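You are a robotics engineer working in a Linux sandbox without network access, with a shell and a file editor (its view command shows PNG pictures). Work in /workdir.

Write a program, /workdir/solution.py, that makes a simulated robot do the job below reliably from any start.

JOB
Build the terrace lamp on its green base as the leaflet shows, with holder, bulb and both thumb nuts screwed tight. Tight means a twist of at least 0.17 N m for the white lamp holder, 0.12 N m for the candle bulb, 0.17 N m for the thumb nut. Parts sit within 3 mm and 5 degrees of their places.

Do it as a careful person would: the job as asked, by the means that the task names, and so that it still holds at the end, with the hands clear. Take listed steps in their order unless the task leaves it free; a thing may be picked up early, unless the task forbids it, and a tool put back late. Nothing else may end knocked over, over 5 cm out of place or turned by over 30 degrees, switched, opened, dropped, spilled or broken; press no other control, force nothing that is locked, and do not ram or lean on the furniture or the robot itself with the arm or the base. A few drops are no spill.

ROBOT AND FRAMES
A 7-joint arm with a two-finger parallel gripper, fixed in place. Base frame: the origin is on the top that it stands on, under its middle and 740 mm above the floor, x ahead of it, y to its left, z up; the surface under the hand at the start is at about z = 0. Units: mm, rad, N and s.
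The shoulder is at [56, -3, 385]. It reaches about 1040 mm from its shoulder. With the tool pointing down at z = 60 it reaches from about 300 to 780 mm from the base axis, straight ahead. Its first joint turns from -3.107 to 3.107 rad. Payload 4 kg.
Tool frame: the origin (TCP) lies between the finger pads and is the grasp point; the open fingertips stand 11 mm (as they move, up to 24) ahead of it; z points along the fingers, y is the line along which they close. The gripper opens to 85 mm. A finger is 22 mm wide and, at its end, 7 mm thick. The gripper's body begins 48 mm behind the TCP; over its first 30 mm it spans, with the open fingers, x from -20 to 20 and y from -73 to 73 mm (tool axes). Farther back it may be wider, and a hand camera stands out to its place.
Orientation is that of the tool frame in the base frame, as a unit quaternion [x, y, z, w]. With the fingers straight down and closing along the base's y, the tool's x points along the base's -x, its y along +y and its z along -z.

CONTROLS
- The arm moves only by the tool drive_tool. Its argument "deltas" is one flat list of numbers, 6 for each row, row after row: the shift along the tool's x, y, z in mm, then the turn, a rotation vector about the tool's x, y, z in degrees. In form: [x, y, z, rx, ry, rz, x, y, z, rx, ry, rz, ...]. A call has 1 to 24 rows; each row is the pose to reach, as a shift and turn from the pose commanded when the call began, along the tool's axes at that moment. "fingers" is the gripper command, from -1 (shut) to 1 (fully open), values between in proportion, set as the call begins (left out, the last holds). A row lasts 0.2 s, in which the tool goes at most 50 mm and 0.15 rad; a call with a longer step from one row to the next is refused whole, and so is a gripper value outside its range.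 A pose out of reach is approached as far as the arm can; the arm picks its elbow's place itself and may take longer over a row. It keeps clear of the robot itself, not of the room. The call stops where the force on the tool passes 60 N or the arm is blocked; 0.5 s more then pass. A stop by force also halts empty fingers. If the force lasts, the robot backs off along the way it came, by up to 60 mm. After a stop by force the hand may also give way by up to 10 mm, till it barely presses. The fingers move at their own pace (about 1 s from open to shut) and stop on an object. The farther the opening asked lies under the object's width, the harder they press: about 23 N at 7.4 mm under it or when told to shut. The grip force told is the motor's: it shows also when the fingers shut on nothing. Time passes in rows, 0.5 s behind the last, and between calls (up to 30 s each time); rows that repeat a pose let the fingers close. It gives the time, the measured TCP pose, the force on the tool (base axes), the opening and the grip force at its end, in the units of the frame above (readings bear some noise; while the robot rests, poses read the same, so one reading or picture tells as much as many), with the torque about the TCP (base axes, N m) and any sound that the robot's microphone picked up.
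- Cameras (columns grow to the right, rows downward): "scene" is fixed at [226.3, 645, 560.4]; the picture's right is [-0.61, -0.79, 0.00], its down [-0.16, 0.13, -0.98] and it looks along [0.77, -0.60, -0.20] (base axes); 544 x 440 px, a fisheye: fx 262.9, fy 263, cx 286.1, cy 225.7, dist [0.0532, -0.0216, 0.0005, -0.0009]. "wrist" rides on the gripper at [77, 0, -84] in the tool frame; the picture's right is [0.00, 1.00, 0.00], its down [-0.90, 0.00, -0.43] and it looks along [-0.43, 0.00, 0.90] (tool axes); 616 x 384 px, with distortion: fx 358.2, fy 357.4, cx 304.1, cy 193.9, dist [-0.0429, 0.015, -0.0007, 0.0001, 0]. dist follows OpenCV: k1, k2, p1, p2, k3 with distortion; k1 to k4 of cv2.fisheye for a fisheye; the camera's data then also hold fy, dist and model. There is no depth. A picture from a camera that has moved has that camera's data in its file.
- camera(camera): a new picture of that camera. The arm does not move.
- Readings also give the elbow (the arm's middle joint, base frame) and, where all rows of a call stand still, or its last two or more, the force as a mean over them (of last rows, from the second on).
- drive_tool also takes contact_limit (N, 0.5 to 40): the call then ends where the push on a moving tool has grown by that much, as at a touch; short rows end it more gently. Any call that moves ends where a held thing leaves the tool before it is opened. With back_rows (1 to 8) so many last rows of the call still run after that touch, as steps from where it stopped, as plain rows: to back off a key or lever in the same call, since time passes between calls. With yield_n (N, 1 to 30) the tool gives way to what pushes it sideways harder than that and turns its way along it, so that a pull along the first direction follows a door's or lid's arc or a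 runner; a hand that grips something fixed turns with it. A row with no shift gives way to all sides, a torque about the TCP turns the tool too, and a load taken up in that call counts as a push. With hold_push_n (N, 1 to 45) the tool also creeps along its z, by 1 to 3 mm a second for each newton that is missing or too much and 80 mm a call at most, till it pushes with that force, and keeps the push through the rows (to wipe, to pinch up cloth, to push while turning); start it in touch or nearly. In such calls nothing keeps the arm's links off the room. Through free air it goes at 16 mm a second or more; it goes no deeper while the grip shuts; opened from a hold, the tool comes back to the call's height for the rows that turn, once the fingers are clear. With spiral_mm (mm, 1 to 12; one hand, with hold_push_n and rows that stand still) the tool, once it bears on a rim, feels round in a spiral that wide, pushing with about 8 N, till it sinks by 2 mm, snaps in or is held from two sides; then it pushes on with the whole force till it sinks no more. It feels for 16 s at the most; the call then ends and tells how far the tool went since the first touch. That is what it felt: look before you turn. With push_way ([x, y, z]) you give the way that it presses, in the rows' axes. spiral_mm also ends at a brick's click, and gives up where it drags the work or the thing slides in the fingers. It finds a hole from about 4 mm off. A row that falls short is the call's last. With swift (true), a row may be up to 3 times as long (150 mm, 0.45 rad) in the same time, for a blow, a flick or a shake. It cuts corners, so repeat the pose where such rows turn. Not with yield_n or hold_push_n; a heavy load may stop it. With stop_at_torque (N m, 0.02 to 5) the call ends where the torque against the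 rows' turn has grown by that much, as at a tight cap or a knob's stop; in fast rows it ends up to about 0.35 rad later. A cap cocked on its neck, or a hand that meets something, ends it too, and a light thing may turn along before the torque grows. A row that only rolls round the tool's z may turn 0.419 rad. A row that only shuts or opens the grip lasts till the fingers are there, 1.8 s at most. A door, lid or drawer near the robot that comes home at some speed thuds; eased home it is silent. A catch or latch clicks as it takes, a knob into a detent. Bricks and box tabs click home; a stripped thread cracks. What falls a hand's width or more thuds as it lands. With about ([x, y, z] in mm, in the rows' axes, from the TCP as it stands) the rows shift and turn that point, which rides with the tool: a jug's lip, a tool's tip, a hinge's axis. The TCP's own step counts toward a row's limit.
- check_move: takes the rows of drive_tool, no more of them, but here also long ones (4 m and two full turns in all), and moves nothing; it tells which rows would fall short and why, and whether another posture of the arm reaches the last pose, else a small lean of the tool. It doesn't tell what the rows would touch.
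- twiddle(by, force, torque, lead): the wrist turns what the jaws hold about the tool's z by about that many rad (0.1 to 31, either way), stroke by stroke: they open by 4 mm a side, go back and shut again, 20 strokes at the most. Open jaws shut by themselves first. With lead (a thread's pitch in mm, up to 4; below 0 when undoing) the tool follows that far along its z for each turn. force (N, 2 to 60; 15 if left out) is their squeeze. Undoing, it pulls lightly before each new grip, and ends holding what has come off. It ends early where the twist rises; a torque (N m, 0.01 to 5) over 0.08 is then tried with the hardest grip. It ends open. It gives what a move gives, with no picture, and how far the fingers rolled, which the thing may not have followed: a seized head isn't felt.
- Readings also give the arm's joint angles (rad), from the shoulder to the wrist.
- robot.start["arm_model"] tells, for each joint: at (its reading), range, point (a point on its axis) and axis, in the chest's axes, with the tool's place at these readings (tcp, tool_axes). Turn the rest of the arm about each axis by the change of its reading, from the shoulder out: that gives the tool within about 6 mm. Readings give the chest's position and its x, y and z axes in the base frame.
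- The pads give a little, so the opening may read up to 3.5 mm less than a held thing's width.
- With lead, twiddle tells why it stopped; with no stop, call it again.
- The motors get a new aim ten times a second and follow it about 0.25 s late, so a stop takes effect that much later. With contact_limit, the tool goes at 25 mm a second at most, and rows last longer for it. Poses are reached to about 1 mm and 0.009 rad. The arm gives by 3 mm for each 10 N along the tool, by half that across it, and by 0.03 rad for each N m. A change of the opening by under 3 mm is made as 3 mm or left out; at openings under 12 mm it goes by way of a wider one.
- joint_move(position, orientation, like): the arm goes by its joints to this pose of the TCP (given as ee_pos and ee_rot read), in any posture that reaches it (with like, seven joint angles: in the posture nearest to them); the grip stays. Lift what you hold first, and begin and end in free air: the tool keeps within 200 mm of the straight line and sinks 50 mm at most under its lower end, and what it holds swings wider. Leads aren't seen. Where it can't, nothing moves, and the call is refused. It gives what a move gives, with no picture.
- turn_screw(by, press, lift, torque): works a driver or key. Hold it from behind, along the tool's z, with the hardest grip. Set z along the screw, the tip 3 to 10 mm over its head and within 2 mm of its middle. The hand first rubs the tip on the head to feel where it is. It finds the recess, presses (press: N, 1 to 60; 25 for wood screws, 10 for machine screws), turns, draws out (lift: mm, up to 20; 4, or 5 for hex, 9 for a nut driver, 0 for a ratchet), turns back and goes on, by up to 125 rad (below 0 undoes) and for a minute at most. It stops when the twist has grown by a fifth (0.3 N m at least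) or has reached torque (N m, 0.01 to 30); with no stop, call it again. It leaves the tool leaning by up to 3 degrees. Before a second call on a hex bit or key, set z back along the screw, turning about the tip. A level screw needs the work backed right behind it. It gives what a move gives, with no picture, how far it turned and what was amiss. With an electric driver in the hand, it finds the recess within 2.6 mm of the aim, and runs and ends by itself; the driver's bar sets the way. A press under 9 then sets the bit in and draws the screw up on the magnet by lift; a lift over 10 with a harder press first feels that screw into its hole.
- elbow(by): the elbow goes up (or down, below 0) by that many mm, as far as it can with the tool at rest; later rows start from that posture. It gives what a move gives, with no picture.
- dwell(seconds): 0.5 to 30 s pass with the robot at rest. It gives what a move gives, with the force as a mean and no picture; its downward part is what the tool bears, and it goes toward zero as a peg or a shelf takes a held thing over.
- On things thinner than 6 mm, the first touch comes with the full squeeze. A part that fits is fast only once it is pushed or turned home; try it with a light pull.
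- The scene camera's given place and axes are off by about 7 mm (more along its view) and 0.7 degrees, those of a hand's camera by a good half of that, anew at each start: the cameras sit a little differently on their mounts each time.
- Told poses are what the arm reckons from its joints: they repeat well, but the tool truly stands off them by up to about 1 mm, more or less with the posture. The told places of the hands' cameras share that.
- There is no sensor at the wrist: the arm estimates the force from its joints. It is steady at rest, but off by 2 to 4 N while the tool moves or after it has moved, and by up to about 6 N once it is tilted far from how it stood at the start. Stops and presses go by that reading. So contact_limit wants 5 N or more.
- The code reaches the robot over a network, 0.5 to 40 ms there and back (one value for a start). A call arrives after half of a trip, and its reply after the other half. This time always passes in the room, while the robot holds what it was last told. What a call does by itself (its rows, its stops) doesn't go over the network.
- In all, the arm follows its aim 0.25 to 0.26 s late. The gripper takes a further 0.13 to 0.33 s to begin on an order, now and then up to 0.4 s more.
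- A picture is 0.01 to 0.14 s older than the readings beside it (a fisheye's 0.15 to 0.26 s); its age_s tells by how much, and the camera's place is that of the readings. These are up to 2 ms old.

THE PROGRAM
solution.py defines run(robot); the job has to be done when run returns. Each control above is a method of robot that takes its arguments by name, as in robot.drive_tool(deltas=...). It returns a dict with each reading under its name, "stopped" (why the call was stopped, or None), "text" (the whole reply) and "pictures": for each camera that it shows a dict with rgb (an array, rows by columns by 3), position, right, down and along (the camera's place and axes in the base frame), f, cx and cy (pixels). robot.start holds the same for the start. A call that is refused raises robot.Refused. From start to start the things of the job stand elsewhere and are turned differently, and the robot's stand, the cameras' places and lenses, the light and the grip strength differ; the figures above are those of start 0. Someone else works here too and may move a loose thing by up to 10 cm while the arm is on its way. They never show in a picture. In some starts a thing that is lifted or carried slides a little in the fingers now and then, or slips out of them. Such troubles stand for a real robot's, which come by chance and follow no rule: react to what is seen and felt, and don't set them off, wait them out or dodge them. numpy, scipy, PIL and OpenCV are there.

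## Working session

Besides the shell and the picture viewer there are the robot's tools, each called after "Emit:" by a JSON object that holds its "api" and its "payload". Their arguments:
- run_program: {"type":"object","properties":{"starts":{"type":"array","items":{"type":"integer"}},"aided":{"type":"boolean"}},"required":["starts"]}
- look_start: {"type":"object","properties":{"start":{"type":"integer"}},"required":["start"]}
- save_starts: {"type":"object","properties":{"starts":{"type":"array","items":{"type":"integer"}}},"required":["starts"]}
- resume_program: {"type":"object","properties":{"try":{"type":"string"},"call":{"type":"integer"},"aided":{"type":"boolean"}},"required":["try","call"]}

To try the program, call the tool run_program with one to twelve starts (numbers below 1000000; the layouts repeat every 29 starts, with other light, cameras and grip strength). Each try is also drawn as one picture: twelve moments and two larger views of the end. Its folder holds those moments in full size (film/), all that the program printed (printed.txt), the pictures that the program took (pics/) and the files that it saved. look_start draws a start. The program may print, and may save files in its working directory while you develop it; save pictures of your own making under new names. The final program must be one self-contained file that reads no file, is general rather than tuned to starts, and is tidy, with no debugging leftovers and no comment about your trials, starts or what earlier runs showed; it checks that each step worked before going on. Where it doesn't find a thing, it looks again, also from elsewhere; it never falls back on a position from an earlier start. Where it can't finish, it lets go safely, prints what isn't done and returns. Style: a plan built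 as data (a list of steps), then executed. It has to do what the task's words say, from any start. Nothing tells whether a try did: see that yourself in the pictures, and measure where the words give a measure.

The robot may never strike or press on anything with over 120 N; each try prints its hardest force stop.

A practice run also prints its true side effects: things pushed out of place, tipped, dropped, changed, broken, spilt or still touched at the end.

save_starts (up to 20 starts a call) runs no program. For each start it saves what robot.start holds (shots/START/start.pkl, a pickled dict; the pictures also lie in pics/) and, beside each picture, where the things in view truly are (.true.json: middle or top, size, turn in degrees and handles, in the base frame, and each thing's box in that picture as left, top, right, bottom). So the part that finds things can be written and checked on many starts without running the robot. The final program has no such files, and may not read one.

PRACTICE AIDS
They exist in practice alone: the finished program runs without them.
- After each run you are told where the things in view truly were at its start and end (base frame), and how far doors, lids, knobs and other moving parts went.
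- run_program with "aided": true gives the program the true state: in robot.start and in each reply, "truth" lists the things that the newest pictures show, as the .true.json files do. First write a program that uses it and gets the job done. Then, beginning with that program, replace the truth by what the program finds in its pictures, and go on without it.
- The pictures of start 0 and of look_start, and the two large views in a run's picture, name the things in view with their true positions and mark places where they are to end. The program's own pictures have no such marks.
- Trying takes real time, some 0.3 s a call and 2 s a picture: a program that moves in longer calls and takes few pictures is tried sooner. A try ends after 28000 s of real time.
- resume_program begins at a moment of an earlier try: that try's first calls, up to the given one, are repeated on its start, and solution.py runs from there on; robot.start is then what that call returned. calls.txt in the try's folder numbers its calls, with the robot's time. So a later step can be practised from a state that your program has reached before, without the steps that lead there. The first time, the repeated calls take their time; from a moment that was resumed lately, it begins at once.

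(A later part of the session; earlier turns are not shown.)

```bash
cd /workdir && cat tmp/src/c_see.py tmp/src/d_arm.py
```

```text
# ---------------------------------------------------------------- seeing

class Camera:
    """The hand's camera: its lens, its colour balance and its place on the hand."""

    def __init__(self, picture, tool):
        self.focal = np.array([picture['f'], picture.get('fy', picture['f'])])
        self.centre = np.array([picture['cx'], picture['cy']])
        self.distortion = np.array(picture.get('dist', np.zeros(5)), float)
        self.told_mount = inv(tool) @ self.told_pose(picture)
        self.mount = self.told_mount
        self.tints = []

    @staticmethod
    def told_pose(picture):
        axes = np.column_stack([picture['right'], picture['down'], picture['along']])
        return from_vector(np.r_[picture['position'], Rotation.from_matrix(axes).as_rotvec()])

    def pixels(self, points):
        """Where points given in the camera's frame show in a straightened picture."""
        return points[..., :2] / np.maximum(points[..., Z:], 15) * self.focal + self.centre

    def develop(self, picture):
        """The picture without distortion, scaled so that the table is about (1, 1, 1)."""
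        matrix = np.diag(np.r_[self.focal, 1])
        matrix[:2, 2] = self.centre
        rgb = cv2.undistort(np.asarray(picture['rgb'], np.float32), matrix, self.distortion)
        middle = np.median(rgb[:len(rgb) * 2 // 3].reshape(-1, 3), axis=0)
        self.tints = [*self.tints, middle / middle.mean()][:7]
        table = np.median(self.tints, axis=0) * middle.mean()
        return cv2.GaussianBlur(rgb / table.astype(np.float32), (0, 0), 0.6)


class View:
    """A picture, with the hand's pose and opening when it was taken."""

    def __init__(self, camera, picture, opening):
        self.camera, self.opening = camera, opening
        self.rgb = camera.develop(picture)
        self.tool = camera.told_pose(picture) @ inv(camera.told_mount)

    @property
    def pose(self):
        return self.tool @ self.camera.mount

    def pixels(self, points):
        return self.camera.pixels(apply(inv(self.pose), points))

    def point_at(self, pixel, height):
        """The point at that height which shows at the pixel."""
        ray = self.pose[:3, :3] @ np.r_[(pixel - self.camera.centre) / self.camera.focal, 1]
        return self.pose[:3, 3] + ray * (height - self.pose[Z, 3]) / ray[Z]

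    def coarseness(self, point):
        """How many mm of the table a pixel spans at that point."""
        way = self.pose[:3, 3] - point
        return way @ way / max(way[Z], 1) / self.camera.focal[0]

    def open_to_view(self, hiding=(), fingers=True):
        """A mask of the picture without the fingers and without the given clouds of points."""
        mask = np.zeros(self.rgb.shape[:2], np.uint8)
        boxes = [apply(self.tool, box_points(*box[:3])) for box in finger_boxes(self.opening)]
        for points in [*hiding, *(boxes if fingers else ())]:
            cv2.fillConvexPoly(mask, cv2.convexHull(self.pixels(points).round().astype(np.int32)), 1)
        return 1 - cv2.dilate(mask, np.ones((5, 5)))


def sample(image, pixels):
    """The image's values at an array of pixels; 0 outside it."""
    grid = pixels.reshape(len(pixels), -1, 2).astype(np.float32)
    values = cv2.remap(image, grid, None, cv2.INTER_LINEAR)
    return values.reshape(pixels.shape[:-1] + image.shape[2:])


def difference(step, total):
    """How much two colours differ, from their difference and their sum; hue counts more than brightness."""
    grey = step.mean(-1)
    return np.sqrt(4 * grey ** 2 + 16 * ((step - grey[..., None]) ** 2).sum(-1)) / (0.4 * total.mean(-1) + 0.2)


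class Border:
    """The polygon that a patch makes in a picture, with samples spread along it."""

    def __init__(self, patch, project, density):
        corners = project(patch.points)
        order = cv2.convexHull(corners.astype(np.float32), returnPoints=False)[:, 0]
        order = np.r_[order, order[0]]
        sides = np.diff(corners[order], axis=0)
        lengths = np.linalg.norm(sides, axis=1) + 1e-9
        self.outward = sides[:, ::-1] * (1, -1) / lengths[:, None]
        self.offsets = (self.outward * corners[order[:-1]]).sum(1)
        run, count = np.r_[0, np.cumsum(lengths)], patch.samples * density
        at = (np.arange(count) + 0.5) * run[-1] / count
        self.points = np.stack([np.interp(at, run, values) for values in patch.points[order].T], -1)
        self.pixels = project(self.points)
        self.normals = self.outward[np.searchsorted(run, at) - 1]

    def holds(self, pixels):
        return (pixels @ self.outward.T - self.offsets).max(1) < -0.5


@dataclass
class Outline:
    """Samples along a thing's borders: points on it, outward normals in the picture, colours."""
    points: np.ndarray
    normals: np.ndarray
    colours: np.ndarray


@dataclass
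class Sight:
    """Patches to be matched in the part of a view that `mask` leaves open."""
    view: View
    patches: list
    mask: np.ndarray
    any_colour: bool = False    # for a thing in the hand's shadow, or before an unknown ground

    def outline(self, pose, density=1):
        """The outline that the patches have at `pose`, which is in the camera's frame."""
        borders = [Border(patch, lambda points: self.view.camera.pixels(apply(pose, points)), density)
                   for patch in self.patches]
        pieces = []
        for i, (patch, border) in enumerate(zip(self.patches, borders)):
            covers = [borders[i - 1]] if patch.merges else []
            covers += [borders[j] for j in range(i + 1, len(borders)) if not self.patches[j].hole]
            shown = np.ones(len(border.points), bool)
            for cover in covers:
                shown &= ~cover.holds(border.pixels)
            pieces.append((border.points[shown], border.normals[shown], np.tile(patch.colour, (shown.sum(), 1))))
        return Outline(*map(np.concatenate, zip(*pieces)))

    def contrast(self, pose, shifts, grain):
        """For each shift of `pose`: how well the outline shows, and how much of it is in view."""
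        to_camera = inv(self.view.pose)
        outline = self.outline(to_camera @ pose)
        points = apply(to_camera @ pose, outline.points) + (shifts @ to_camera[:3, :3].T)[:, None]
        pixels = self.view.camera.pixels(points)
        across = outline.normals * max(grain * self.view.camera.focal[0] / np.median(points[..., Z]), 1.5)
        inside, outside = sample(self.view.rgb, pixels - across), sample(self.view.rgb, pixels + across)
        step = difference(inside - outside, inside + outside) if self.any_colour else ((inside - outside) * outline.colours).sum(-1)
        seen = sample(self.mask, pixels - across) & sample(self.mask, pixels + across)
        return (np.tanh(step * 1.5) * seen).mean(1), seen.mean(1)

    def share(self, pose):
        """How much of the outline at `pose` is in view."""
        return self.contrast(pose, np.zeros((1, 3)), 2.5)[1][0]

    def edges(self, pose, reach):
        """The outline at `pose`, the pixels of the edges found near it, and their weights."""
        outline = self.outline(pose, density=4)
        pixels = self.view.camera.pixels(apply(pose, outline.points))
        offsets = np.arange(-reach - 2, reach + 2.1, 0.5)
        lines = pixels[:, None] + outline.normals[:, None] * offsets[:, None]
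        profile = sample(self.view.rgb, lines)
        fall = -2 * gaussian_filter1d(profile, 1.2, axis=1, order=1, mode='nearest')
        if self.any_colour:
            fall = difference(fall, 2 * gaussian_filter1d(profile, 10, axis=1, mode='nearest'))
        else:
            fall = (fall * outline.colours[:, None]).sum(-1)
        peaks = (fall >= np.roll(fall, 1, 1)) & (fall > np.roll(fall, -1, 1)) & (np.abs(offsets) <= reach)
        merit = np.where(peaks & (sample(self.mask, lines) > 0), fall / (1 + (offsets / reach) ** 2), 0)
        rows, best = np.arange(len(fall)), merit.argmax(1).clip(1, len(offsets) - 2)
        before, top, after = (fall[rows, best + i] for i in (-1, 0, 1))
        offset = offsets[best] + 0.25 * np.clip((after - before) / np.maximum(2 * top - before - after, 1e-6), -1, 1)
        weights = np.clip(merit.max(1) * 5 - 0.2, 0, 1)
        return outline, pixels + outline.normals * offset[:, None], weights


def middle_of(patches, pose):
    return apply(pose, np.concatenate([patch.points for patch in patches])).mean(0)


def score(sights, pose, shifts=np.zeros((1, 3)), grain=2.5):
    """Near 1 where the whole outline shows as it should, near 0 where nothing of it does."""
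    shown, seen = np.sum([sight.contrast(pose, shifts, grain) for sight in sights], axis=0)
    return shown / (0.7 * seen + 0.3 * np.maximum(seen, 1))


def search(sights, guess, radius, turns=(0.0,), grain=2.5, axes=np.eye(4)):
    """The best pose got by turning `guess` about the axes' z and sliding it across that, and its score."""
    steps = np.arange(-int(radius / grain), int(radius / grain) + 1) * grain
    shifts = np.array([(x, y) for x in steps for y in steps if np.hypot(x, y) <= radius]) @ axes[:3, :2].T
    pivot, found = moved_to(axes, middle_of(sights[0].patches, guess)), []
    for angle in turns:
        pose = pivot @ turn(Z, angle) @ inv(pivot) @ guess
        scores = score(sights, pose, shifts, grain)
        found.append((shift(*shifts[scores.argmax()]) @ pose, scores.max()))
    return max(found, key=lambda item: item[1])


def align(sights, placing, spread, reaches):
    """The numbers, of prior deviations `spread`, for which the sights' outlines lie on edges.

    `placing` turns the numbers into a pose in the camera's frame for each sight."""
    spread = np.asarray(spread, float)
    numbers = np.zeros(len(spread))

    def misses(values):
        return np.concatenate([((sight.view.camera.pixels(apply(pose, outline.points)) - found)
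                                * outline.normals).sum(1)
                               for sight, pose, (outline, found, _) in zip(sights, placing(values * spread), marks)])

    for reach in reaches:
        marks = [sight.edges(pose, reach) for sight, pose in zip(sights, placing(numbers * spread))]
        weights = np.concatenate([mark[2] for mark in marks])
        miss = misses(numbers)
        slopes = np.stack([(misses(numbers + step) - miss) / 1e-3 for step in np.eye(len(spread)) * 1e-3], 1)
        change = np.zeros(len(spread))
        for tolerance in np.geomspace(reach, reach / 5, 6):
            trust = 0.25 * weights / (1 + ((miss + slopes @ change) / tolerance) ** 2) ** 2
            change = -np.linalg.solve(slopes.T * trust @ slopes + np.eye(len(spread)), slopes.T * trust @ miss + numbers)
        numbers += change
    return numbers * spread


def fit(sights, guess, spread, reaches=(5, 3, 2, 2), axes=np.eye(4)):
    """The pose near `guess` that fits the edges; `spread` is along and about the given axes."""
    def pose_for(numbers):
        return pivot @ from_vector(numbers) @ inv(pivot) @ guess

    pivot = moved_to(axes, middle_of(sights[0].patches, guess))
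    cameras = [inv(sight.view.pose) for sight in sights]
    return pose_for(align(sights, lambda numbers: [camera @ pose_for(numbers) for camera in cameras], spread, reaches))


def track(sight, pose):
    """The pose of a thing in the fingers, which may have slid between the pads."""
    axes = sight.view.tool @ turn(X, np.pi / 2)
    return fit([sight], pose, [1, 1, 0.3, 0.01, 0.01, 0.015], (6, 4, 3, 2, 2), axes)


def blobs(sight, kind, count):
    """The places in a view that most look like a thing of that kind from afar."""
    colour, radius, height = kind.blob
    view = sight.view
    size = 0.6 * radius * view.camera.focal[0] / (view.pose[Z, 3] - height)
    level, mask = (view.rgb @ colour).astype(np.float32), sight.mask.astype(np.float32)
    near, far = (cv2.GaussianBlur(level * mask, (0, 0), s) / (cv2.GaussianBlur(mask, (0, 0), s) + 1e-3)
                 for s in (size, 2 * size))
    response = (near - far) * mask
    rows, columns = np.nonzero((response >= cv2.dilate(response, np.ones((9, 9)))) & (response > 0.01))
    return [view.point_at(np.array([columns[i], rows[i]]), height)
            for i in np.argsort(-response[rows, columns])[:count]]


def finger_patches(opening, rounding=5.0, dz=-0.3, dy=0.0, pad=2.0, back=7.0, length=37.5):
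    """The dark pads and the light sides of the plates behind them, in the tool frame."""
    y, z = opening / 2 + dy, fingertip(opening) + dz
    corner = [(11 - rounding + rounding * np.cos(a), z - rounding + rounding * np.sin(a)) for a in rad([0, 22, 45, 68, 90])]
    face = [(side * x, height) for x, height in [(11, z - length), *corner] for side in (1, -1)]
    return [patch for side in (1, -1) for patch in (
        Patch(box_points((11, 11), (side * (y + pad), side * (y + back)), (z - length, z - rounding)), WHITE, 10),
        Patch(np.array([(x, side * (y + depth), height) for x, height in face for depth in (0, pad)]), -WHITE, 12))]


def calibrate(camera, base_sights, finger_sights, base):
    """Puts the camera's place on the hand right, by the base and the fingers; gives the base's pose."""
    def placing(numbers):
        to_camera = inv(camera.mount @ from_vector(numbers[:6]))
        return ([to_camera @ inv(sight.view.tool) @ base @ from_vector(numbers[6:]) for sight in base_sights]
                + [to_camera] * len(finger_sights))

    spread = [4, 4, 5, 0.012, 0.012, 0.012, 8, 8, 0.3, 0.001, 0.001, 0.02]
    numbers = align(base_sights + finger_sights, placing, spread, (24, 14, 8, 5, 3, 2, 2))
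    camera.mount = camera.mount @ from_vector(numbers[:6])
    return base @ from_vector(numbers[6:])


# ---------------------------------------------------------------- the arm

class Arm:
    """The robot's controls, in terms of poses."""

    def __init__(self, robot):
        self.robot, self.kinematics = robot, Kinematics(robot.start)
        self.note(robot.start)
        self.camera = Camera(robot.start['pictures']['wrist'], self.pose)

    def note(self, reply):
        """Takes in a reply's readings; gives why the call was stopped, or None."""
        self.pose = from_vector(np.r_[reply['ee_pos'], Rotation.from_quat(reply['ee_rot']).as_rotvec()])
        self.joints, self.opening = np.array(reply['joint angles']), reply['width']
        return reply.get('stopped')

    def wait(self):
        self.note(self.robot.dwell(seconds=0.5))

    def look(self):
        self.wait()
        view = View(self.camera, self.robot.camera(camera='wrist')['pictures']['wrist'], self.opening)
        self.pose = view.tool
        return view

    def rows(self, way, count, **options):
        """Shifts and turns the tool by the vector `way`, in equal rows."""
        rows = np.outer(np.arange(1, count + 1) / count, np.r_[way[:3], np.degrees(way[3:])])
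        return self.note(self.robot.drive_tool(deltas=rows.ravel().tolist(), **options))

    def grip(self, opening):
        self.rows(np.zeros(6), 1, fingers=min(2 * opening / FULL_OPENING - 1, 1.0))

    def drive(self, goal, step=25.0, **options):
        """Goes in a straight line, by about `step` a row."""
        way = to_vector(inv(self.pose) @ goal)
        count = max(np.linalg.norm(way[:3]) / step, np.linalg.norm(way[3:]) / 0.08)
        return self.rows(way, min(int(count) + 1, 24), **options)

    def swing(self, joints, halvings=3):
        """Goes by the joints; a way that is refused is tried in halves."""
        goal = self.kinematics.forward(joints)[0]
        try:
            return self.note(self.robot.joint_move(
                position=goal[:3, 3].tolist(), orientation=Rotation.from_matrix(goal[:3, :3]).as_quat().tolist(),
                like=joints.tolist()))
        except self.robot.Refused as refusal:
            if not halvings:
                return str(refusal)
        return self.swing((self.joints + joints) / 2, halvings - 1) or self.swing(joints, halvings - 1)

    def revolve(self, pivot, angle):
        """Turns the hand about the vertical through the point `pivot`."""
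        return self.rows(np.r_[0, 0, 0, angle * self.pose[Z, :3]], int(abs(angle) / rad(16)) + 1,
                         about=apply(inv(self.pose), pivot)[0].tolist(), swift=True)

    def twiddle(self, angle, pitch, torque):
        return self.note(self.robot.twiddle(by=angle, lead=pitch, torque=torque))
```

```bash
cd /workdir && cat tmp/src/e_scene.py tmp/src/f_plan.py
```

```text
# ---------------------------------------------------------------- what is where

MATCH = 0.62        # the score from which an outline counts as seen
WORKSPACE = 520.0   # how far from the base the parts are looked for
AMPLE = 12.0        # spare room beyond which more does not matter


@dataclass(eq=False)
class Thing:
    kind: Kind
    pose: np.ndarray
    loose: bool = False     # it lies on the table, where someone may move it
    lost: bool = False      # it is no longer where it was

    @property
    def middle(self):
        return middle_of(self.kind.patches, self.pose)

    @property
    def clouds(self):
        return [apply(self.pose, cloud) for cloud in self.kind.clouds]


def yaw_span(kind, pose):
    """The range of turns about the vertical to search, for a thing that rests like this."""
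    return np.pi if slant(pose) > 1 else kind.period


def settle(sights, kind, guess, reaches=(4, 3, 2, 2)):
    """Fits a thing that keeps its height and its slant."""
    return fit(sights, guess, [3, 3, 0.01, 1e-4, 1e-4, 0.08 if yaw_span(kind, guess) else 1e-4], reaches)


class Scene:
    """The things known so far."""

    def __init__(self):
        self.things = [Thing(STAND, np.eye(4))]

    def add(self, kind, pose, loose=False):
        self.things.append(Thing(kind, pose, loose))
        return self.things[-1]

    def shown(self):
        return [thing for thing in self.things if thing.kind.patches and not thing.lost]

    def sight(self, view, thing, any_colour=False):
        """A thing in a view, without what stands in front of it."""
        eye, foot = view.pose[:3, 3], apply(thing.pose, thing.kind.hull)[:, Z].min()
        depth = np.linalg.norm(thing.middle - eye)
        fronts = [cloud for other in self.shown() if other is not thing for cloud in other.clouds
                  if cloud[:, Z].max() > foot + 3 and np.linalg.norm(cloud.mean(0) - eye) < depth
                  and apply(inv(view.pose), cloud)[:, Z].max() > 15]
        return Sight(view, thing.kind.patches, view.open_to_view(fronts), any_colour)

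    def find(self, kind, views, near, radius):
        """The pose of a thing of that kind which is not yet known, or None."""
        known = [cloud for thing in self.shown() for cloud in thing.clouds]
        sights = [Sight(view, kind.patches, view.open_to_view(known)) for view in views]
        size = kind.blob[1]
        grain, found = max(size / 9, 2.5), [(MATCH, None)]
        for sight in sights:
            places = [place for place in blobs(sight, kind, 4) if np.linalg.norm((place - near)[:2]) < radius]
            for place, rest in product(places, kind.rests):
                turns = np.arange(0, yaw_span(kind, rest) + 1e-3, rad(7.5))
                pose, value = search([sight], shift(*place[:2]) @ rest, 0.8 * size, turns, grain)
                if value > 0.3:
                    pose = settle(sights, kind, pose)
                    found.append((score(sights, pose)[0], pose))
        return max(found, key=lambda item: item[0])[1]

    def refresh(self, view, radius=150):
        """Follows the loose things, the lost ones within `radius`; gives the set of those that it saw."""
        seen = set()
        for thing in [thing for thing in self.things if thing.loose]:
            sight = self.sight(view, thing)
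            if not thing.lost and view.coarseness(thing.middle) < 2 and sight.share(thing.pose) > 0.55:
                pose = settle([sight], thing.kind, search([sight], thing.pose, 6, grain=2)[0])
                thing.lost = score([sight], pose)[0] < 0.5
                if not thing.lost:
                    thing.pose = pose
                    seen.add(thing)
        for thing in [thing for thing in self.things if thing.lost]:
            pose = self.find(thing.kind, [view], thing.middle, radius)
            if pose is not None:
                thing.pose, thing.lost = pose, False
                seen.add(thing)
        return seen

    def spare(self, points, rooms, without=()):
        """For each cloud of points and each thing: how much more room there is than is asked."""
        rooms, spares = np.broadcast_to(rooms, points.shape[:-1]), []
        for thing in self.things:
            if thing not in without and not thing.lost:
                local = apply(inv(thing.pose), points)
                margin = rooms[..., None] + AMPLE
                near = ((local > thing.kind.hull.min(0) - margin) & (local < thing.kind.hull.max(0) + margin)).all(-1)
                spare = np.full(rooms.shape, AMPLE)
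                spare[near] = np.min([solid.distance(local[near]) for solid in thing.kind.solids], 0) - rooms[near]
                spares.append(spare.min(-1, initial=AMPLE))
        return np.stack(spares, -1)


# ---------------------------------------------------------------- choosing grips and ways

SPINS = turn(Z, rad(np.arange(0, 360, 15)))
NOTCH = rad(5)
NO_POINTS = np.zeros((0, 3))
HOVER = 150.0       # the height that the hand and its load keep between places


@dataclass(frozen=True)
class Grip:
    """How the pads take an upright part."""
    height: float       # of the gripped spot, over the part's foot
    inset: float        # of that spot from the fingertips
    edge: float         # of that spot from the lower edge of leaning pads
    width: float        # of the part there
    opening: float      # of the fingers before they shut
    standoff: float     # how far back along the fingers the hand is clear of the part
    leans: tuple        # in degrees, the best first
    asides: tuple = (0.0,)

    def holds(self):
        """The tool's poses in the part's frame, and what each costs."""
        poses = [shift(y=aside, z=self.height) @ pointing(0, rad(lean))
                 @ shift(np.sign(lean) * (11 - self.edge), 0, self.inset - fingertip(self.width))
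                 for lean in self.leans for aside in self.asides]
        return np.array(poses), 0.2 * (np.arange(len(poses)) // len(self.asides))


class Planner:
    """Judges poses and ways of the hand by reach and by room."""

    def __init__(self, kinematics, scene):
        self.kinematics, self.scene = kinematics, scene

    def spare(self, joints, opening, without=(), load=NO_POINTS, floor=-1.5):
        """For each posture: the spare room over the height `floor` (first) and toward each thing."""
        tool, wrist, elbow = self.kinematics.forward(joints)
        hand, rooms = hand_points(round(opening))
        forearm = np.moveaxis(np.linspace(wrist, elbow, 6), 0, -2)
        points = np.concatenate([apply(tool, np.r_[hand, load]), forearm], -2)
        rooms = np.r_[rooms, np.full(len(load), 8.0), np.full(6, 55.0)]
        table = (points[..., Z] - floor - rooms).min(-1, keepdims=True, initial=AMPLE)
        return np.concatenate([table, self.scene.spare(points, rooms, without)], -1)

    def cost(self, paths, opening, without=()):
        """For each path of tool poses: how cramped and awkward it is; infinite if it can't be taken."""
        joints, fine = self.kinematics.follow(paths)
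        joints, costs = joints[fine], np.full(fine.shape, np.inf)
        spare = self.spare(joints, opening, without).min(-2)
        awkward = (0.15 * twist(joints) + 0.3 * np.exp(-(joints[..., 5] / 0.3) ** 2)
                   + 0.3 * (joints[..., 3] - 1.4) ** 4 + 8 * np.abs(paths[fine][..., Z, Y])).max(-1)
        cramped = ((1 - spare[:, 1:] / AMPLE) ** 2).sum(-1)
        costs[fine] = np.where(spare.min(-1) >= 0, awkward + cramped, np.inf)
        return costs

    def hover(self, tool, load=NO_POINTS, level=HOVER):
        """The pose raised until the hand and its load are above `level`."""
        lowest = apply(tool, np.r_[hand_points(40)[0], load])[..., Z].min(-1)
        return self.kinematics.raised(tool, np.maximum(level - lowest, 0))

    def entry_cost(self, tools, grip, without=()):
        """The cost of reaching each pose from above and then along the open fingers."""
        ready = tools @ shift(z=-grip.standoff)
        inward = [self.hover(ready), self.kinematics.raised(ready, 35)]
        inward += [tools @ shift(z=-grip.standoff * part) for part in (1, 0.6, 0.3, 0)]
        return self.cost(np.stack(inward, -3), grip.opening, without)

    def visit_cost(self, tools, grip, without=()):
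        """The cost of reaching each pose and leaving it upward with a load."""
        upward = [self.kinematics.raised(tools, height) for height in (0, 20, 50, 100, HOVER)]
        return (self.entry_cost(tools, grip, without) + self.cost(np.stack(upward, -3), grip.width, without)) / 2

    def hold_for(self, thing, grip, place, under=()):
        """The best pose of the tool on the thing by which it can also be set at `place`, or None."""
        holds, costs = grip.holds()
        holds = SPINS @ holds[:, None]
        taking = self.visit_cost(thing.pose @ holds, grip, [thing, *under] if thing.pose[Z, 3] > 35 else [thing])
        if np.isinf(taking.min()):
            return None
        setting = self.visit_cost(place @ holds, grip, [thing, *under])
        alike = len(turns_alike(thing.kind))
        total = costs[:, None] + taking + np.tile(setting.reshape(len(holds), alike, -1).min(1), alike)
        return holds.reshape(-1, 4, 4)[total.argmin()] if np.isfinite(total.min()) else None

    def free_places(self, thing, spots):
        """Poses in which the thing could rest on the spots with room round it, the roomiest spots first."""
        level = thing.kind.rests[0]
        turns = SPINS[::3] if yaw_span(thing.kind, level) else SPINS[:1]
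        reach = np.linalg.norm(apply(level, thing.kind.hull)[:, :2], axis=1).max()
        rooms = np.array([[self.scene.spare(spot[None] + (0, 0, 5), reach + room, [thing]).min() > 0
                           for room in (15, 35, 60, 90)] for spot in spots]).sum(1)
        return [shift(*spots[i]) @ spin @ level for i in np.argsort(-rooms, kind='stable')[:4] if rooms[i] for spin in turns]

    def relay_for(self, thing, part, spots, place, under):
        """A grip, a hold and a place on the table from which the thing can be taken to `place`."""
        places, start = self.free_places(thing, spots), thing.pose
        for stop in places:
            thing.pose = stop
            onward = self.hold_for(thing, part.grip, place, under)
            thing.pose = start
            for grip in (part.grip, *part.other_grips) if onward is not None else ():
                hold = self.hold_for(thing, grip, stop)
                if hold is not None:
                    return grip, hold, stop
        raise Trouble(f'the hand has no room to take the {thing.kind.name}')

    def stroke_for(self, thing, grip):
        """A pose of the tool on a nut, and how far the hand can turn it clockwise from there."""
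        holds, costs = grip.holds()
        holds = turn(Z, np.arange(72) * NOTCH) @ holds[:, None]
        tools = thing.pose @ holds
        staying = self.cost(tools[..., None, :, :], grip.opening, [thing])
        entering = np.full(staying.shape, np.inf)
        entering[np.isfinite(staying)] = self.entry_cost(tools[np.isfinite(staying)], grip, [thing])
        options = []
        for count in (4, 5, 6, 8, 10, 12, 15, 18):
            arcs, cramped = ([np.roll(values, i, 1) for i in range(count + 1)] for values in (tools, staying))
            total = costs[:, None] + entering + np.max(cramped, 0) + 60 / count
            total[~self.kinematics.follow(np.stack(arcs, -3))[1]] = np.inf
            options.append((total.min(), holds.reshape(-1, 4, 4)[total.argmin()], count * NOTCH))
        total, hold, arc = min(options, key=lambda option: option[0])
        if not np.isfinite(total):
            raise Trouble(f'the hand has no room to turn the {thing.kind.name}')
        return hold, arc

    def route(self, pose, joints, goal, opening, without=(), load=NO_POINTS):
        """Postures that lead to the goal by the lowest way that is clear, else by the clearest."""
        routes = []
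        for level in (0, 200, 260, 330, 400):
            stops = [joints]
            for stop in (self.hover(pose, load, level), self.hover(goal, load, level), goal):
                if apart(stop, pose) > 1 or stop is goal:
                    end = np.clip(self.kinematics.inverse(stop)[0], *self.kinematics.limits)
                    change = np.abs(end - stops[-1])
                    if change.max() > 1e-3:
                        stops += list(np.linspace(stops[-1], end, int(change[:6].max() / 0.9) + 2)[1:])
            path = np.concatenate([np.linspace(a, b, 14)[1:] for a, b in zip(stops, stops[1:] + stops[-1:])])
            spare = self.spare(path, opening, without, load, HOVER - 25).min(-1)
            routes.append((spare.min() - min(spare[0], spare[-1], 8), stops[1:]))
            if routes[-1][0] >= -0.5:
                break
        return max(routes, key=lambda item: item[0])[1]


def turns_alike(kind):
    """The turns about its axis that leave a thing as it is."""
    return SPINS[::round(kind.period / rad(15)) or 1]
```

```bash
cd /workdir && cat tmp/src/g_job.py tmp/src/h_plan.py
```

```text
# ---------------------------------------------------------------- doing the job

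@dataclass(frozen=True)
class Thread:
    pitch: float
    turns: float        # from resting on the thread to being home
    torque: float       # to tighten with, a margin over what is asked
    grip: Grip


@dataclass(frozen=True, eq=False)
class Part:
    """A part of the lamp and its way onto the base. Heights are those of its foot."""
    kind: Kind
    grip: Grip
    looks: tuple        # where the hand stops to look on the way down
    release: float      # where it is let go
    seat: float         # where it ends
    thread: Thread = None
    x: float = 0.0
    other_grips: tuple = ()     # for moving it to a free spot, where it can't be taken for mounting


@dataclass
class Load:
    thing: Thing
    grip: Grip
    pose: np.ndarray    # of the thing in the tool frame


TRIES = 8
MISSES = [(0, 0), (0, 0), (1.5, 0), (-1.5, 0), (0, 1.5), (0, -1.5)]


def expect_no(stop):
    if stop:
        raise Trouble(stop)


class Builder:
    """The actions that the plan is made of."""

    def __init__(self, robot):
        self.arm, self.scene = Arm(robot), Scene()
        self.kinematics = self.arm.kinematics
        self.planner = Planner(self.kinematics, self.scene)
        self.base = None
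        self.surveyed_base = None   # the base's pose, from all views of the survey
        self.front = None           # the same, with its y toward the leaflet
        self.load = None
        self.engaged = None         # the grip in use while the empty fingers are close to something
        self.mounted = {}           # the thing for each part that is on the base

    # moving about

    def load_points(self):
        return apply(self.load.pose, self.load.thing.kind.hull) if self.load else NO_POINTS

    def move(self, goal, **options):
        expect_no(self.arm.drive(goal, **options))

    def rise(self):
        self.move(self.planner.hover(self.arm.pose, self.load_points()))

    def travel(self, goal):
        arm, carried = self.arm, [self.load.thing] if self.load else []
        for joints in self.planner.route(arm.pose, arm.joints, goal, arm.opening, carried, self.load_points()):
            expect_no(arm.swing(joints))

    def overview(self, azimuth, lean):
        """A view of the table from high up, or None if the hand has no room there."""
        joints = np.array([np.clip(azimuth, rad(-125), rad(70)), 0.12, 0, 1.65, 0, np.pi - 1.77 - lean, 0])
        if self.planner.spare(joints, self.arm.opening).min() < 0:
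            return None
        self.travel(self.kinematics.forward(joints)[0])
        return self.arm.look()

    def overviews(self, sides, lean):
        """Views from high up, turned by `sides` from the base's direction."""
        azimuth = bearing(self.base.pose[:3, 3] - self.kinematics.shoulder)
        return filter(None, (self.overview(azimuth + side, rad(lean)) for side in rad(sides)))

    def aiming_at(self, point, distance, lean=0.0):
        """The tool's poses all round a point from which the camera looks at it."""
        hand = SPINS @ pointing(0, lean)
        return shift(*point) @ hand @ inv(moved_to(np.eye(4), (CAMERA @ shift(z=distance))[:3, 3]))

    def views_of(self, point, distance):
        """Views of a point from one side after the other."""
        tools = np.concatenate([self.aiming_at(point, distance, rad(lean)) for lean in (0, 25, -20)])
        costs = self.planner.cost(tools[:, None], self.arm.opening) + np.repeat([0, 0.3, 0.3], len(SPINS))
        while np.isfinite(costs.min()):
            tool = tools[costs.argmin()]
            self.travel(tool)
            yield self.arm.look()
            costs[tools[:, :3, X] @ tool[:3, X] > 0.4] = np.inf

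    # finding the things

    def survey(self):
        del self.scene.things[1:]
        views = [self.find_base(), *self.overviews([30, 0, -30], 12), *self.close_views()]
        self.calibrate(views)
        self.find_leaflet(views)
        views += self.overviews([-30, 0, 30], 33)
        for kind in (GUARD, BLOCK, BATTEN, GASKET, HOLDER, NUT, NUT, BULB, LAMP_GLASS):
            pose, loose = self.scene.find(kind, views, self.base.middle, WORKSPACE), kind not in (BLOCK, BATTEN)
            if pose is not None:
                self.scene.add(kind, pose, loose)
            elif loose:
                self.scene.add(kind, self.front @ shift(y=-150), loose).lost = True

    def find_base(self):
        home = bearing(self.kinematics.wrist_of(self.arm.pose))
        self.move(self.planner.hover(self.arm.pose, level=390))
        for side in rad([0, 35, -35, 70, -70, 105, -105]):
            view = self.overview(home + side, rad(12))
            pose = view and self.scene.find(BASE, [view], self.kinematics.shoulder, 900)
            if pose is not None:
                self.base = self.scene.add(BASE, pose)
                return view
        raise Trouble('the green base is nowhere to be seen')

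    def close_views(self):
        """Views of the base from four sides."""
        tools = self.aiming_at(self.base.pose[:3, 3], 300)
        joints, reached = self.kinematics.inverse(tools)
        for roll in rad([135, 45, -45, -135]):
            self.travel(tools[np.where(reached, np.abs(joints[:, 6] - roll), np.inf).argmin()])
            yield self.arm.look()

    def calibrate(self, views):
        bases = [Sight(view, BASE.patches, view.open_to_view()) for view in views]
        bases = [sight for sight in bases if sight.share(self.base.pose) > 0.4]
        fingers = [Sight(view, finger_patches(view.opening), view.open_to_view(fingers=False)) for view in views]
        self.base.pose = self.surveyed_base = calibrate(self.arm.camera, bases, fingers, self.base.pose)
        if score(bases, self.base.pose, grain=1.5)[0] < MATCH:
            raise Trouble('the views of the green base do not agree')

    def find_leaflet(self, views):
        """The leaflet stands along one of the base's long sides, and the wall behind it."""
        sights = [Sight(view, LEAFLET.patches, view.open_to_view()) for view in views]
        guesses = [self.base.pose @ turn(Z, side) @ shift(x, 180) for side in (0, np.pi) for x in (-150, 0, 150)]
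        found = [search(sights, guess, 100, rad(np.arange(-12, 13, 3)), 10) for guess in guesses]
        best = int(np.argmax([value for _, value in found]))
        leaflet = self.scene.add(LEAFLET, fit(sights, found[best][0], [10, 10, 1, 1e-4, 1e-4, 0.05], (10, 6, 4, 3)))
        if score(sights, leaflet.pose)[0] < 0.4:
            raise Trouble('the leaflet is nowhere to be seen')
        back = apply(inv(guesses[best]) @ leaflet.pose, box_points((-210, 210), (195, 195), (0, 0)))[:, Y].max()
        self.scene.add(WALL, guesses[best] @ shift(y=back))
        self.front = moved_to(guesses[best], self.base.pose[:3, 3])

    def seek(self, thing):
        """Looks for a thing round where it last was, then all over the table."""
        self.arm.grip(FULL_OPENING)
        for view in chain(self.views_of(thing.middle * (1, 1, 0), 450),
                          self.overviews([45, 15, -15, -45], 5), self.overviews([-45, -15, 15, 45], 28)):
            self.scene.refresh(view, WORKSPACE)
            if not thing.lost:
                return
        raise Trouble(f'the {thing.kind.name} is nowhere to be seen')

    def watch(self):
        """Looks at the loose things; gives those that were seen, unless one has been moved."""
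        before = {thing: thing.middle for thing in self.scene.shown()}
        seen = self.scene.refresh(self.arm.look())
        for thing, middle in before.items():
            if thing.lost or np.linalg.norm(thing.middle - middle) > 8:
                raise Trouble(f'the {thing.kind.name} is not where it was')
        return seen

    def follow_base(self, view):
        """Takes the base's place from this view, so that the arm's errors in this posture cancel."""
        sight = self.scene.sight(view, self.base)
        pose = fit([sight], self.surveyed_base, [1, 1, 0.01, 1e-4, 1e-4, 0.004], (4, 3, 2, 2))
        for thing in self.mounted.values():
            thing.pose = pose @ inv(self.base.pose) @ thing.pose
        self.base.pose = pose

    # taking a part

    def place(self, part, height):
        return self.base.pose @ shift(x=part.x, z=height)

    def under(self, part):
        """The things on a part's own axis, which its grips are made to pass."""
        return [thing for other, thing in self.mounted.items() if other.x == part.x]

    def spots(self):
        """Places on the table in front of the base."""
        return apply(self.front, box_points((-210, 210), (-130, -220), (0, 0), spacing=35))

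    def reach(self, thing, hold, grip):
        """Brings the open fingers round a thing, looking twice on the way."""
        ready = hold @ shift(z=-grip.standoff)
        self.travel(self.planner.hover(thing.pose @ ready))
        self.arm.grip(grip.opening)
        self.watch()
        self.move(thing.pose @ ready)
        if not thing.loose:
            self.follow_base(self.arm.look())
        elif thing not in self.watch():
            thing.lost = True
            raise Trouble(f'the {thing.kind.name} is hidden from here')
        self.engaged = grip
        self.move(thing.pose @ hold @ shift(z=-25))
        self.move(thing.pose @ hold, step=3, contact_limit=10)

    def leave(self):
        """Opens the fingers and draws them back."""
        grip, self.engaged = self.engaged, None
        self.arm.grip(grip.opening)
        self.move(self.arm.pose @ shift(z=-grip.standoff), step=12)

    def holds(self, grip):
        return abs(self.arm.opening - grip.width) < 3

    def shut(self, thing, grip):
        self.arm.grip(0)
        if not self.holds(grip):
            raise Trouble(f'the fingers missed the {thing.kind.name}')

    def lift(self, thing, hold, grip):
        self.reach(thing, hold, grip)
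        self.shut(thing, grip)
        self.load, self.engaged, thing.loose = Load(thing, grip, inv(hold)), None, False
        self.check_load()
        self.move(shift(z=20) @ self.arm.pose, step=7)
        self.rise()

    def take(self, part):
        """Takes a part so that it can be mounted, by way of a free spot if need be."""
        for thing in self.scene.things:
            if thing.lost:
                self.seek(thing)
        thing = next(thing for thing in self.scene.things if thing.loose and thing.kind is part.kind)
        place, under = self.place(part, part.release), self.under(part)
        hold = self.planner.hold_for(thing, part.grip, place, under)
        if hold is None:
            grip, hold, stop = self.planner.relay_for(thing, part, self.spots(), place, under)
            self.lift(thing, hold, grip)
            self.lay_down(stop)
            return self.take(part)
        self.lift(thing, hold, part.grip)

    def check_load(self):
        """Sees how the part sits in the fingers and where the base is."""
        view, load = self.arm.look(), self.load
        if not self.holds(load.grip):
            raise Trouble(f'the {load.thing.kind.name} has slipped out')
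        load.thing.pose = view.tool @ load.pose
        load.thing.pose = track(self.scene.sight(view, load.thing, any_colour=True), load.thing.pose)
        load.pose = inv(view.tool) @ load.thing.pose
        self.follow_base(view)

    # setting it down

    def carry_over(self, places, under=(), height=0.0):
        """Carries the load to above the best of the places, and gives that place."""
        load = self.load
        tools = places @ inv(load.pose)
        costs = self.planner.visit_cost(tools, load.grip, [load.thing, *under])
        if np.isinf(costs.min()):
            raise Trouble(f'the hand has no room to set the {load.thing.kind.name} down')
        self.travel(self.planner.hover(self.kinematics.raised(tools[costs.argmin()], height), self.load_points()))
        self.check_load()
        return places[costs.argmin()]

    def let_go(self):
        load, self.load = self.load, None
        load.thing.pose, load.thing.loose, self.engaged = self.arm.pose @ load.pose, True, load.grip
        self.leave()

    def lay_down(self, *places):
        """Puts the load on the table."""
        thing = self.load.thing
        place = self.carry_over(np.concatenate([place @ turns_alike(thing.kind) for place in places]))
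        self.move(shift(z=15) @ place @ inv(self.load.pose), step=8, contact_limit=8)
        self.arm.drive(shift(z=-2) @ place @ inv(self.load.pose), step=0.8, contact_limit=5)
        self.let_go()
        thing.pose = place
        self.scene.refresh(self.arm.look())
        self.rise()

    def lower(self, part):
        """Brings the part in the hand down to where it is to be let go."""
        def tool_at(height, miss=(0, 0)):
            return self.place(part, height) @ shift(*miss) @ spin @ inv(self.load.pose)

        place = self.place(part, part.release)
        spin = inv(place) @ self.carry_over(place @ turns_alike(part.kind), self.under(part),
                                            part.looks[0] - part.release)
        looks = part.looks
        for miss in MISSES:
            for height in looks:
                self.move(tool_at(height), step=8, contact_limit=8)
                self.check_load()
            self.move(tool_at(looks[-1], miss))
            self.arm.drive(tool_at(part.release - 3, miss), step=0.8, contact_limit=6)
            self.check_load()
            if self.load.thing.pose[Z, 3] < part.release + 2:
                return
            looks = looks[-1:]
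        raise Trouble(f'the {part.kind.name} does not go down to its place')

    def sits(self, part, height):
        """Whether the part is seen at that height, from where the hand is or else from other sides."""
        thing = self.mounted[part]
        thing.pose = self.place(part, height)

        def views():
            yield self.arm.look()
            self.rise()
            yield from self.views_of(thing.middle, 260)

        for view in views():
            self.follow_base(view)
            sight = self.scene.sight(view, thing, any_colour=part.kind in (BULB, LAMP_GLASS))
            pose = fit([sight], thing.pose, [0.7, 0.7, 4, 0.02, 0.02, 1e-4], (6, 4, 3, 2, 2))
            if score([sight], pose)[0] > 0.5 and apart(pose, thing.pose) < 2.5 and slant(pose) < rad(4):
                self.rise()
                return True
        return False

    def mount(self, part):
        if not self.load:
            self.take(part)
        self.lower(part)
        thing = self.load.thing
        self.let_go()
        self.mounted[part], thing.loose = thing, False
        seated = self.sits(part, part.release if part.thread else part.seat)
        if not (seated or part.kind is GASKET and self.centre(part)):
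            self.mounted.pop(part).loose = True
            raise Trouble(f'the {part.kind.name} is not seen in its place')

    def centre(self, part):
        """Closes the fingers round a ring that hangs on the collar, from one side after the other, till it drops."""
        thing, grip = self.mounted[part], CENTRING_GRIP
        holds = (SPINS @ grip.holds()[0][:, None]).reshape(-1, 4, 4)
        costs = self.planner.entry_cost(thing.pose @ holds, grip, [thing])
        while np.isfinite(costs.min()):
            hold = holds[costs.argmin()]
            self.reach(thing, hold, grip)
            self.arm.grip(grip.width)
            self.leave()
            if self.sits(part, part.seat):
                return True
            costs[np.abs(holds[:, :3, Y] @ hold[:3, Y]) > 0.8] = np.inf
        return False

    # screwing

    def screw_from_above(self, part):
        thing, thread = self.mounted[part], part.thread
        holds = SPINS @ thread.grip.holds()[0][0]
        self.reach(thing, holds[self.planner.visit_cost(thing.pose @ holds, thread.grip, [thing]).argmin()], thread.grip)
        for turns in (thread.turns + 1, 1):
            stop = self.arm.twiddle(2 * np.pi * turns, thread.pitch, thread.torque)
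            if stop:
                break
        self.leave()
        if 'rose to the torque' not in (stop or ''):
            raise Trouble(stop or f'the {part.kind.name} does not get tight')
        if not self.sits(part, part.seat):
            raise Trouble(f'the {part.kind.name} is not seen to be home')

    def screw_from_the_side(self, part):
        """Turns a nut in strokes of the leaning hand, until the shut fingers are forced over its corners."""
        def stroke(pieces):
            self.shut(thing, grip)
            widths = [self.arm.opening]
            for _ in range(pieces):
                expect_no(self.arm.revolve(thing.pose[:3, 3], -arc / pieces))
                widths.append(self.arm.opening)
            self.arm.grip(grip.opening)
            expect_no(self.arm.revolve(thing.pose[:3, 3], arc))
            self.move(thing.pose @ hold)
            return (widths - np.minimum.accumulate(widths)).max()

        thing, grip = self.mounted[part], part.thread.grip
        thing.pose = self.place(part, part.seat)
        hold, arc = self.planner.stroke_for(thing, grip)
        self.reach(thing, hold, grip)
        for _ in range(int(2 * np.pi * part.thread.turns / arc)):
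            stroke(1)
        tight = any(stroke(round(arc / NOTCH)) > 0.9 for _ in range(int(4 * np.pi / arc)))
        self.leave()
        if not tight:
            raise Trouble(f'the {part.kind.name} does not get tight')
        if not self.sits(part, part.seat):
            raise Trouble(f'the {part.kind.name} is not seen to be home')

    def stand_back(self):
        self.rise()
        next(self.overviews([0, 30, -30], 12), None)

    # when something goes wrong

    def recover(self):
        """Gets the hand clear, and notes a load that is no longer in it."""
        self.arm.wait()
        if self.load and not self.holds(self.load.grip):
            thing = self.load.thing
            thing.pose, thing.loose, thing.lost, self.load = self.arm.pose @ self.load.pose, True, True, None
        if self.engaged:
            self.leave()
        self.rise()

    def attempt(self, action, *parts):
        """Does an action, trying again after a trouble; gives the last trouble if it never worked."""
        trouble = None
        for _ in range(TRIES):
            try:
                if trouble:
                    self.recover()
                return action(self, *parts)
            except Trouble as new_trouble:
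                trouble = new_trouble
        return trouble

    def give_up(self):
        """Puts down what the hand holds and gets it clear."""
        self.recover()
        if self.load:
            self.lay_down(*self.planner.free_places(self.load.thing, self.spots()))


# ---------------------------------------------------------------- the plan

ACROSS = (-100, 100, -85, 85, -115, 115, -130, 130)
HOLDER_GRIP = Grip(24, 8, 11, 29, 44, 55, (0, 15, -15, 30, -30, 45))
NUT_GRIP = Grip(9, 4.8, 4.8, 24, 33, 55, (25, 20, 35, -20, -25, -35, 15, -15, 45, 52))
CENTRING_GRIP = Grip(5, 4, 4, 56, 78, 55, (48, 42, 55))
NUT_THREAD = Thread(1.0, 6.5, 0.22, NUT_GRIP)

THE_HOLDER = Part(HOLDER, HOLDER_GRIP, (80, 54), 41, 36.5, Thread(1.5, 3, 0.22, HOLDER_GRIP))
THE_BULB = Part(BULB, Grip(47, 8, 11, 34.5, 46, 65, (-45, -55, -65, -35, -75, 65, 75)), (100, 73), 58, 50,
                Thread(2.8, 3, 0.16, Grip(46, 15, 11, 34.5, 50, 65, (0,))),
                other_grips=(Grip(47, 8, 11, 34.5, 44, 55, ACROSS), Grip(56, 8, 11, 33.5, 42, 55, ACROSS),
                             Grip(8, 4, 11, 13.5, 22, 55, ACROSS)))
THE_GASKET = Part(GASKET, Grip(3, 3.2, 3.2, 5.6, 14, 55, (40, 50, 30, 58, 20), (26, -26)), (140,), 125, 36)
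THE_GLASS = Part(LAMP_GLASS, Grip(66, 16, 11, 54.4, 72, 85, (0, 15, -15, 30, -30, 45)), (160, 140, 60), 41, 41)
THE_GUARD = Part(GUARD, Grip(122, 6, 6, 23.7, 40, 55, (0, 15, -15, 30, -30, 45)), (160, 100, 64), 46, 46)
FIRST_NUT, SECOND_NUT = (Part(NUT, NUT_GRIP, (85, 64), 56.5, 50, NUT_THREAD, x) for x in STUDS)

PLAN = [
    ('find the base and the parts', Builder.survey),
    ('set the holder on the base', Builder.mount, THE_HOLDER),
    ('screw the holder tight', Builder.screw_from_above, THE_HOLDER),
    ('set the bulb in the holder', Builder.mount, THE_BULB),
    ('screw the bulb tight', Builder.screw_from_above, THE_BULB),
    ('lay the gasket round the collar', Builder.mount, THE_GASKET),
    ('stand the glass on the gasket', Builder.mount, THE_GLASS),
    ('put the guard over the glass and the studs', Builder.mount, THE_GUARD),
    ('set the first thumb nut on its stud', Builder.mount, FIRST_NUT),
    ('screw the first thumb nut tight', Builder.screw_from_the_side, FIRST_NUT),
    ('set the second thumb nut on its stud', Builder.mount, SECOND_NUT),
    ('screw the second thumb nut tight', Builder.screw_from_the_side, SECOND_NUT),
    ('take the hand away', Builder.stand_back),
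]


def run(robot):
    builder = Builder(robot)
    for number, (text, action, *parts) in enumerate(PLAN):
        trouble = builder.attempt(action, *parts)
        if trouble:
            builder.attempt(Builder.give_up)
            print(f'Could not {text}: {trouble}.')
            print('Not done:', '; '.join(step[0] for step in PLAN[number:]))
            return
    print('The lamp is built.')
```

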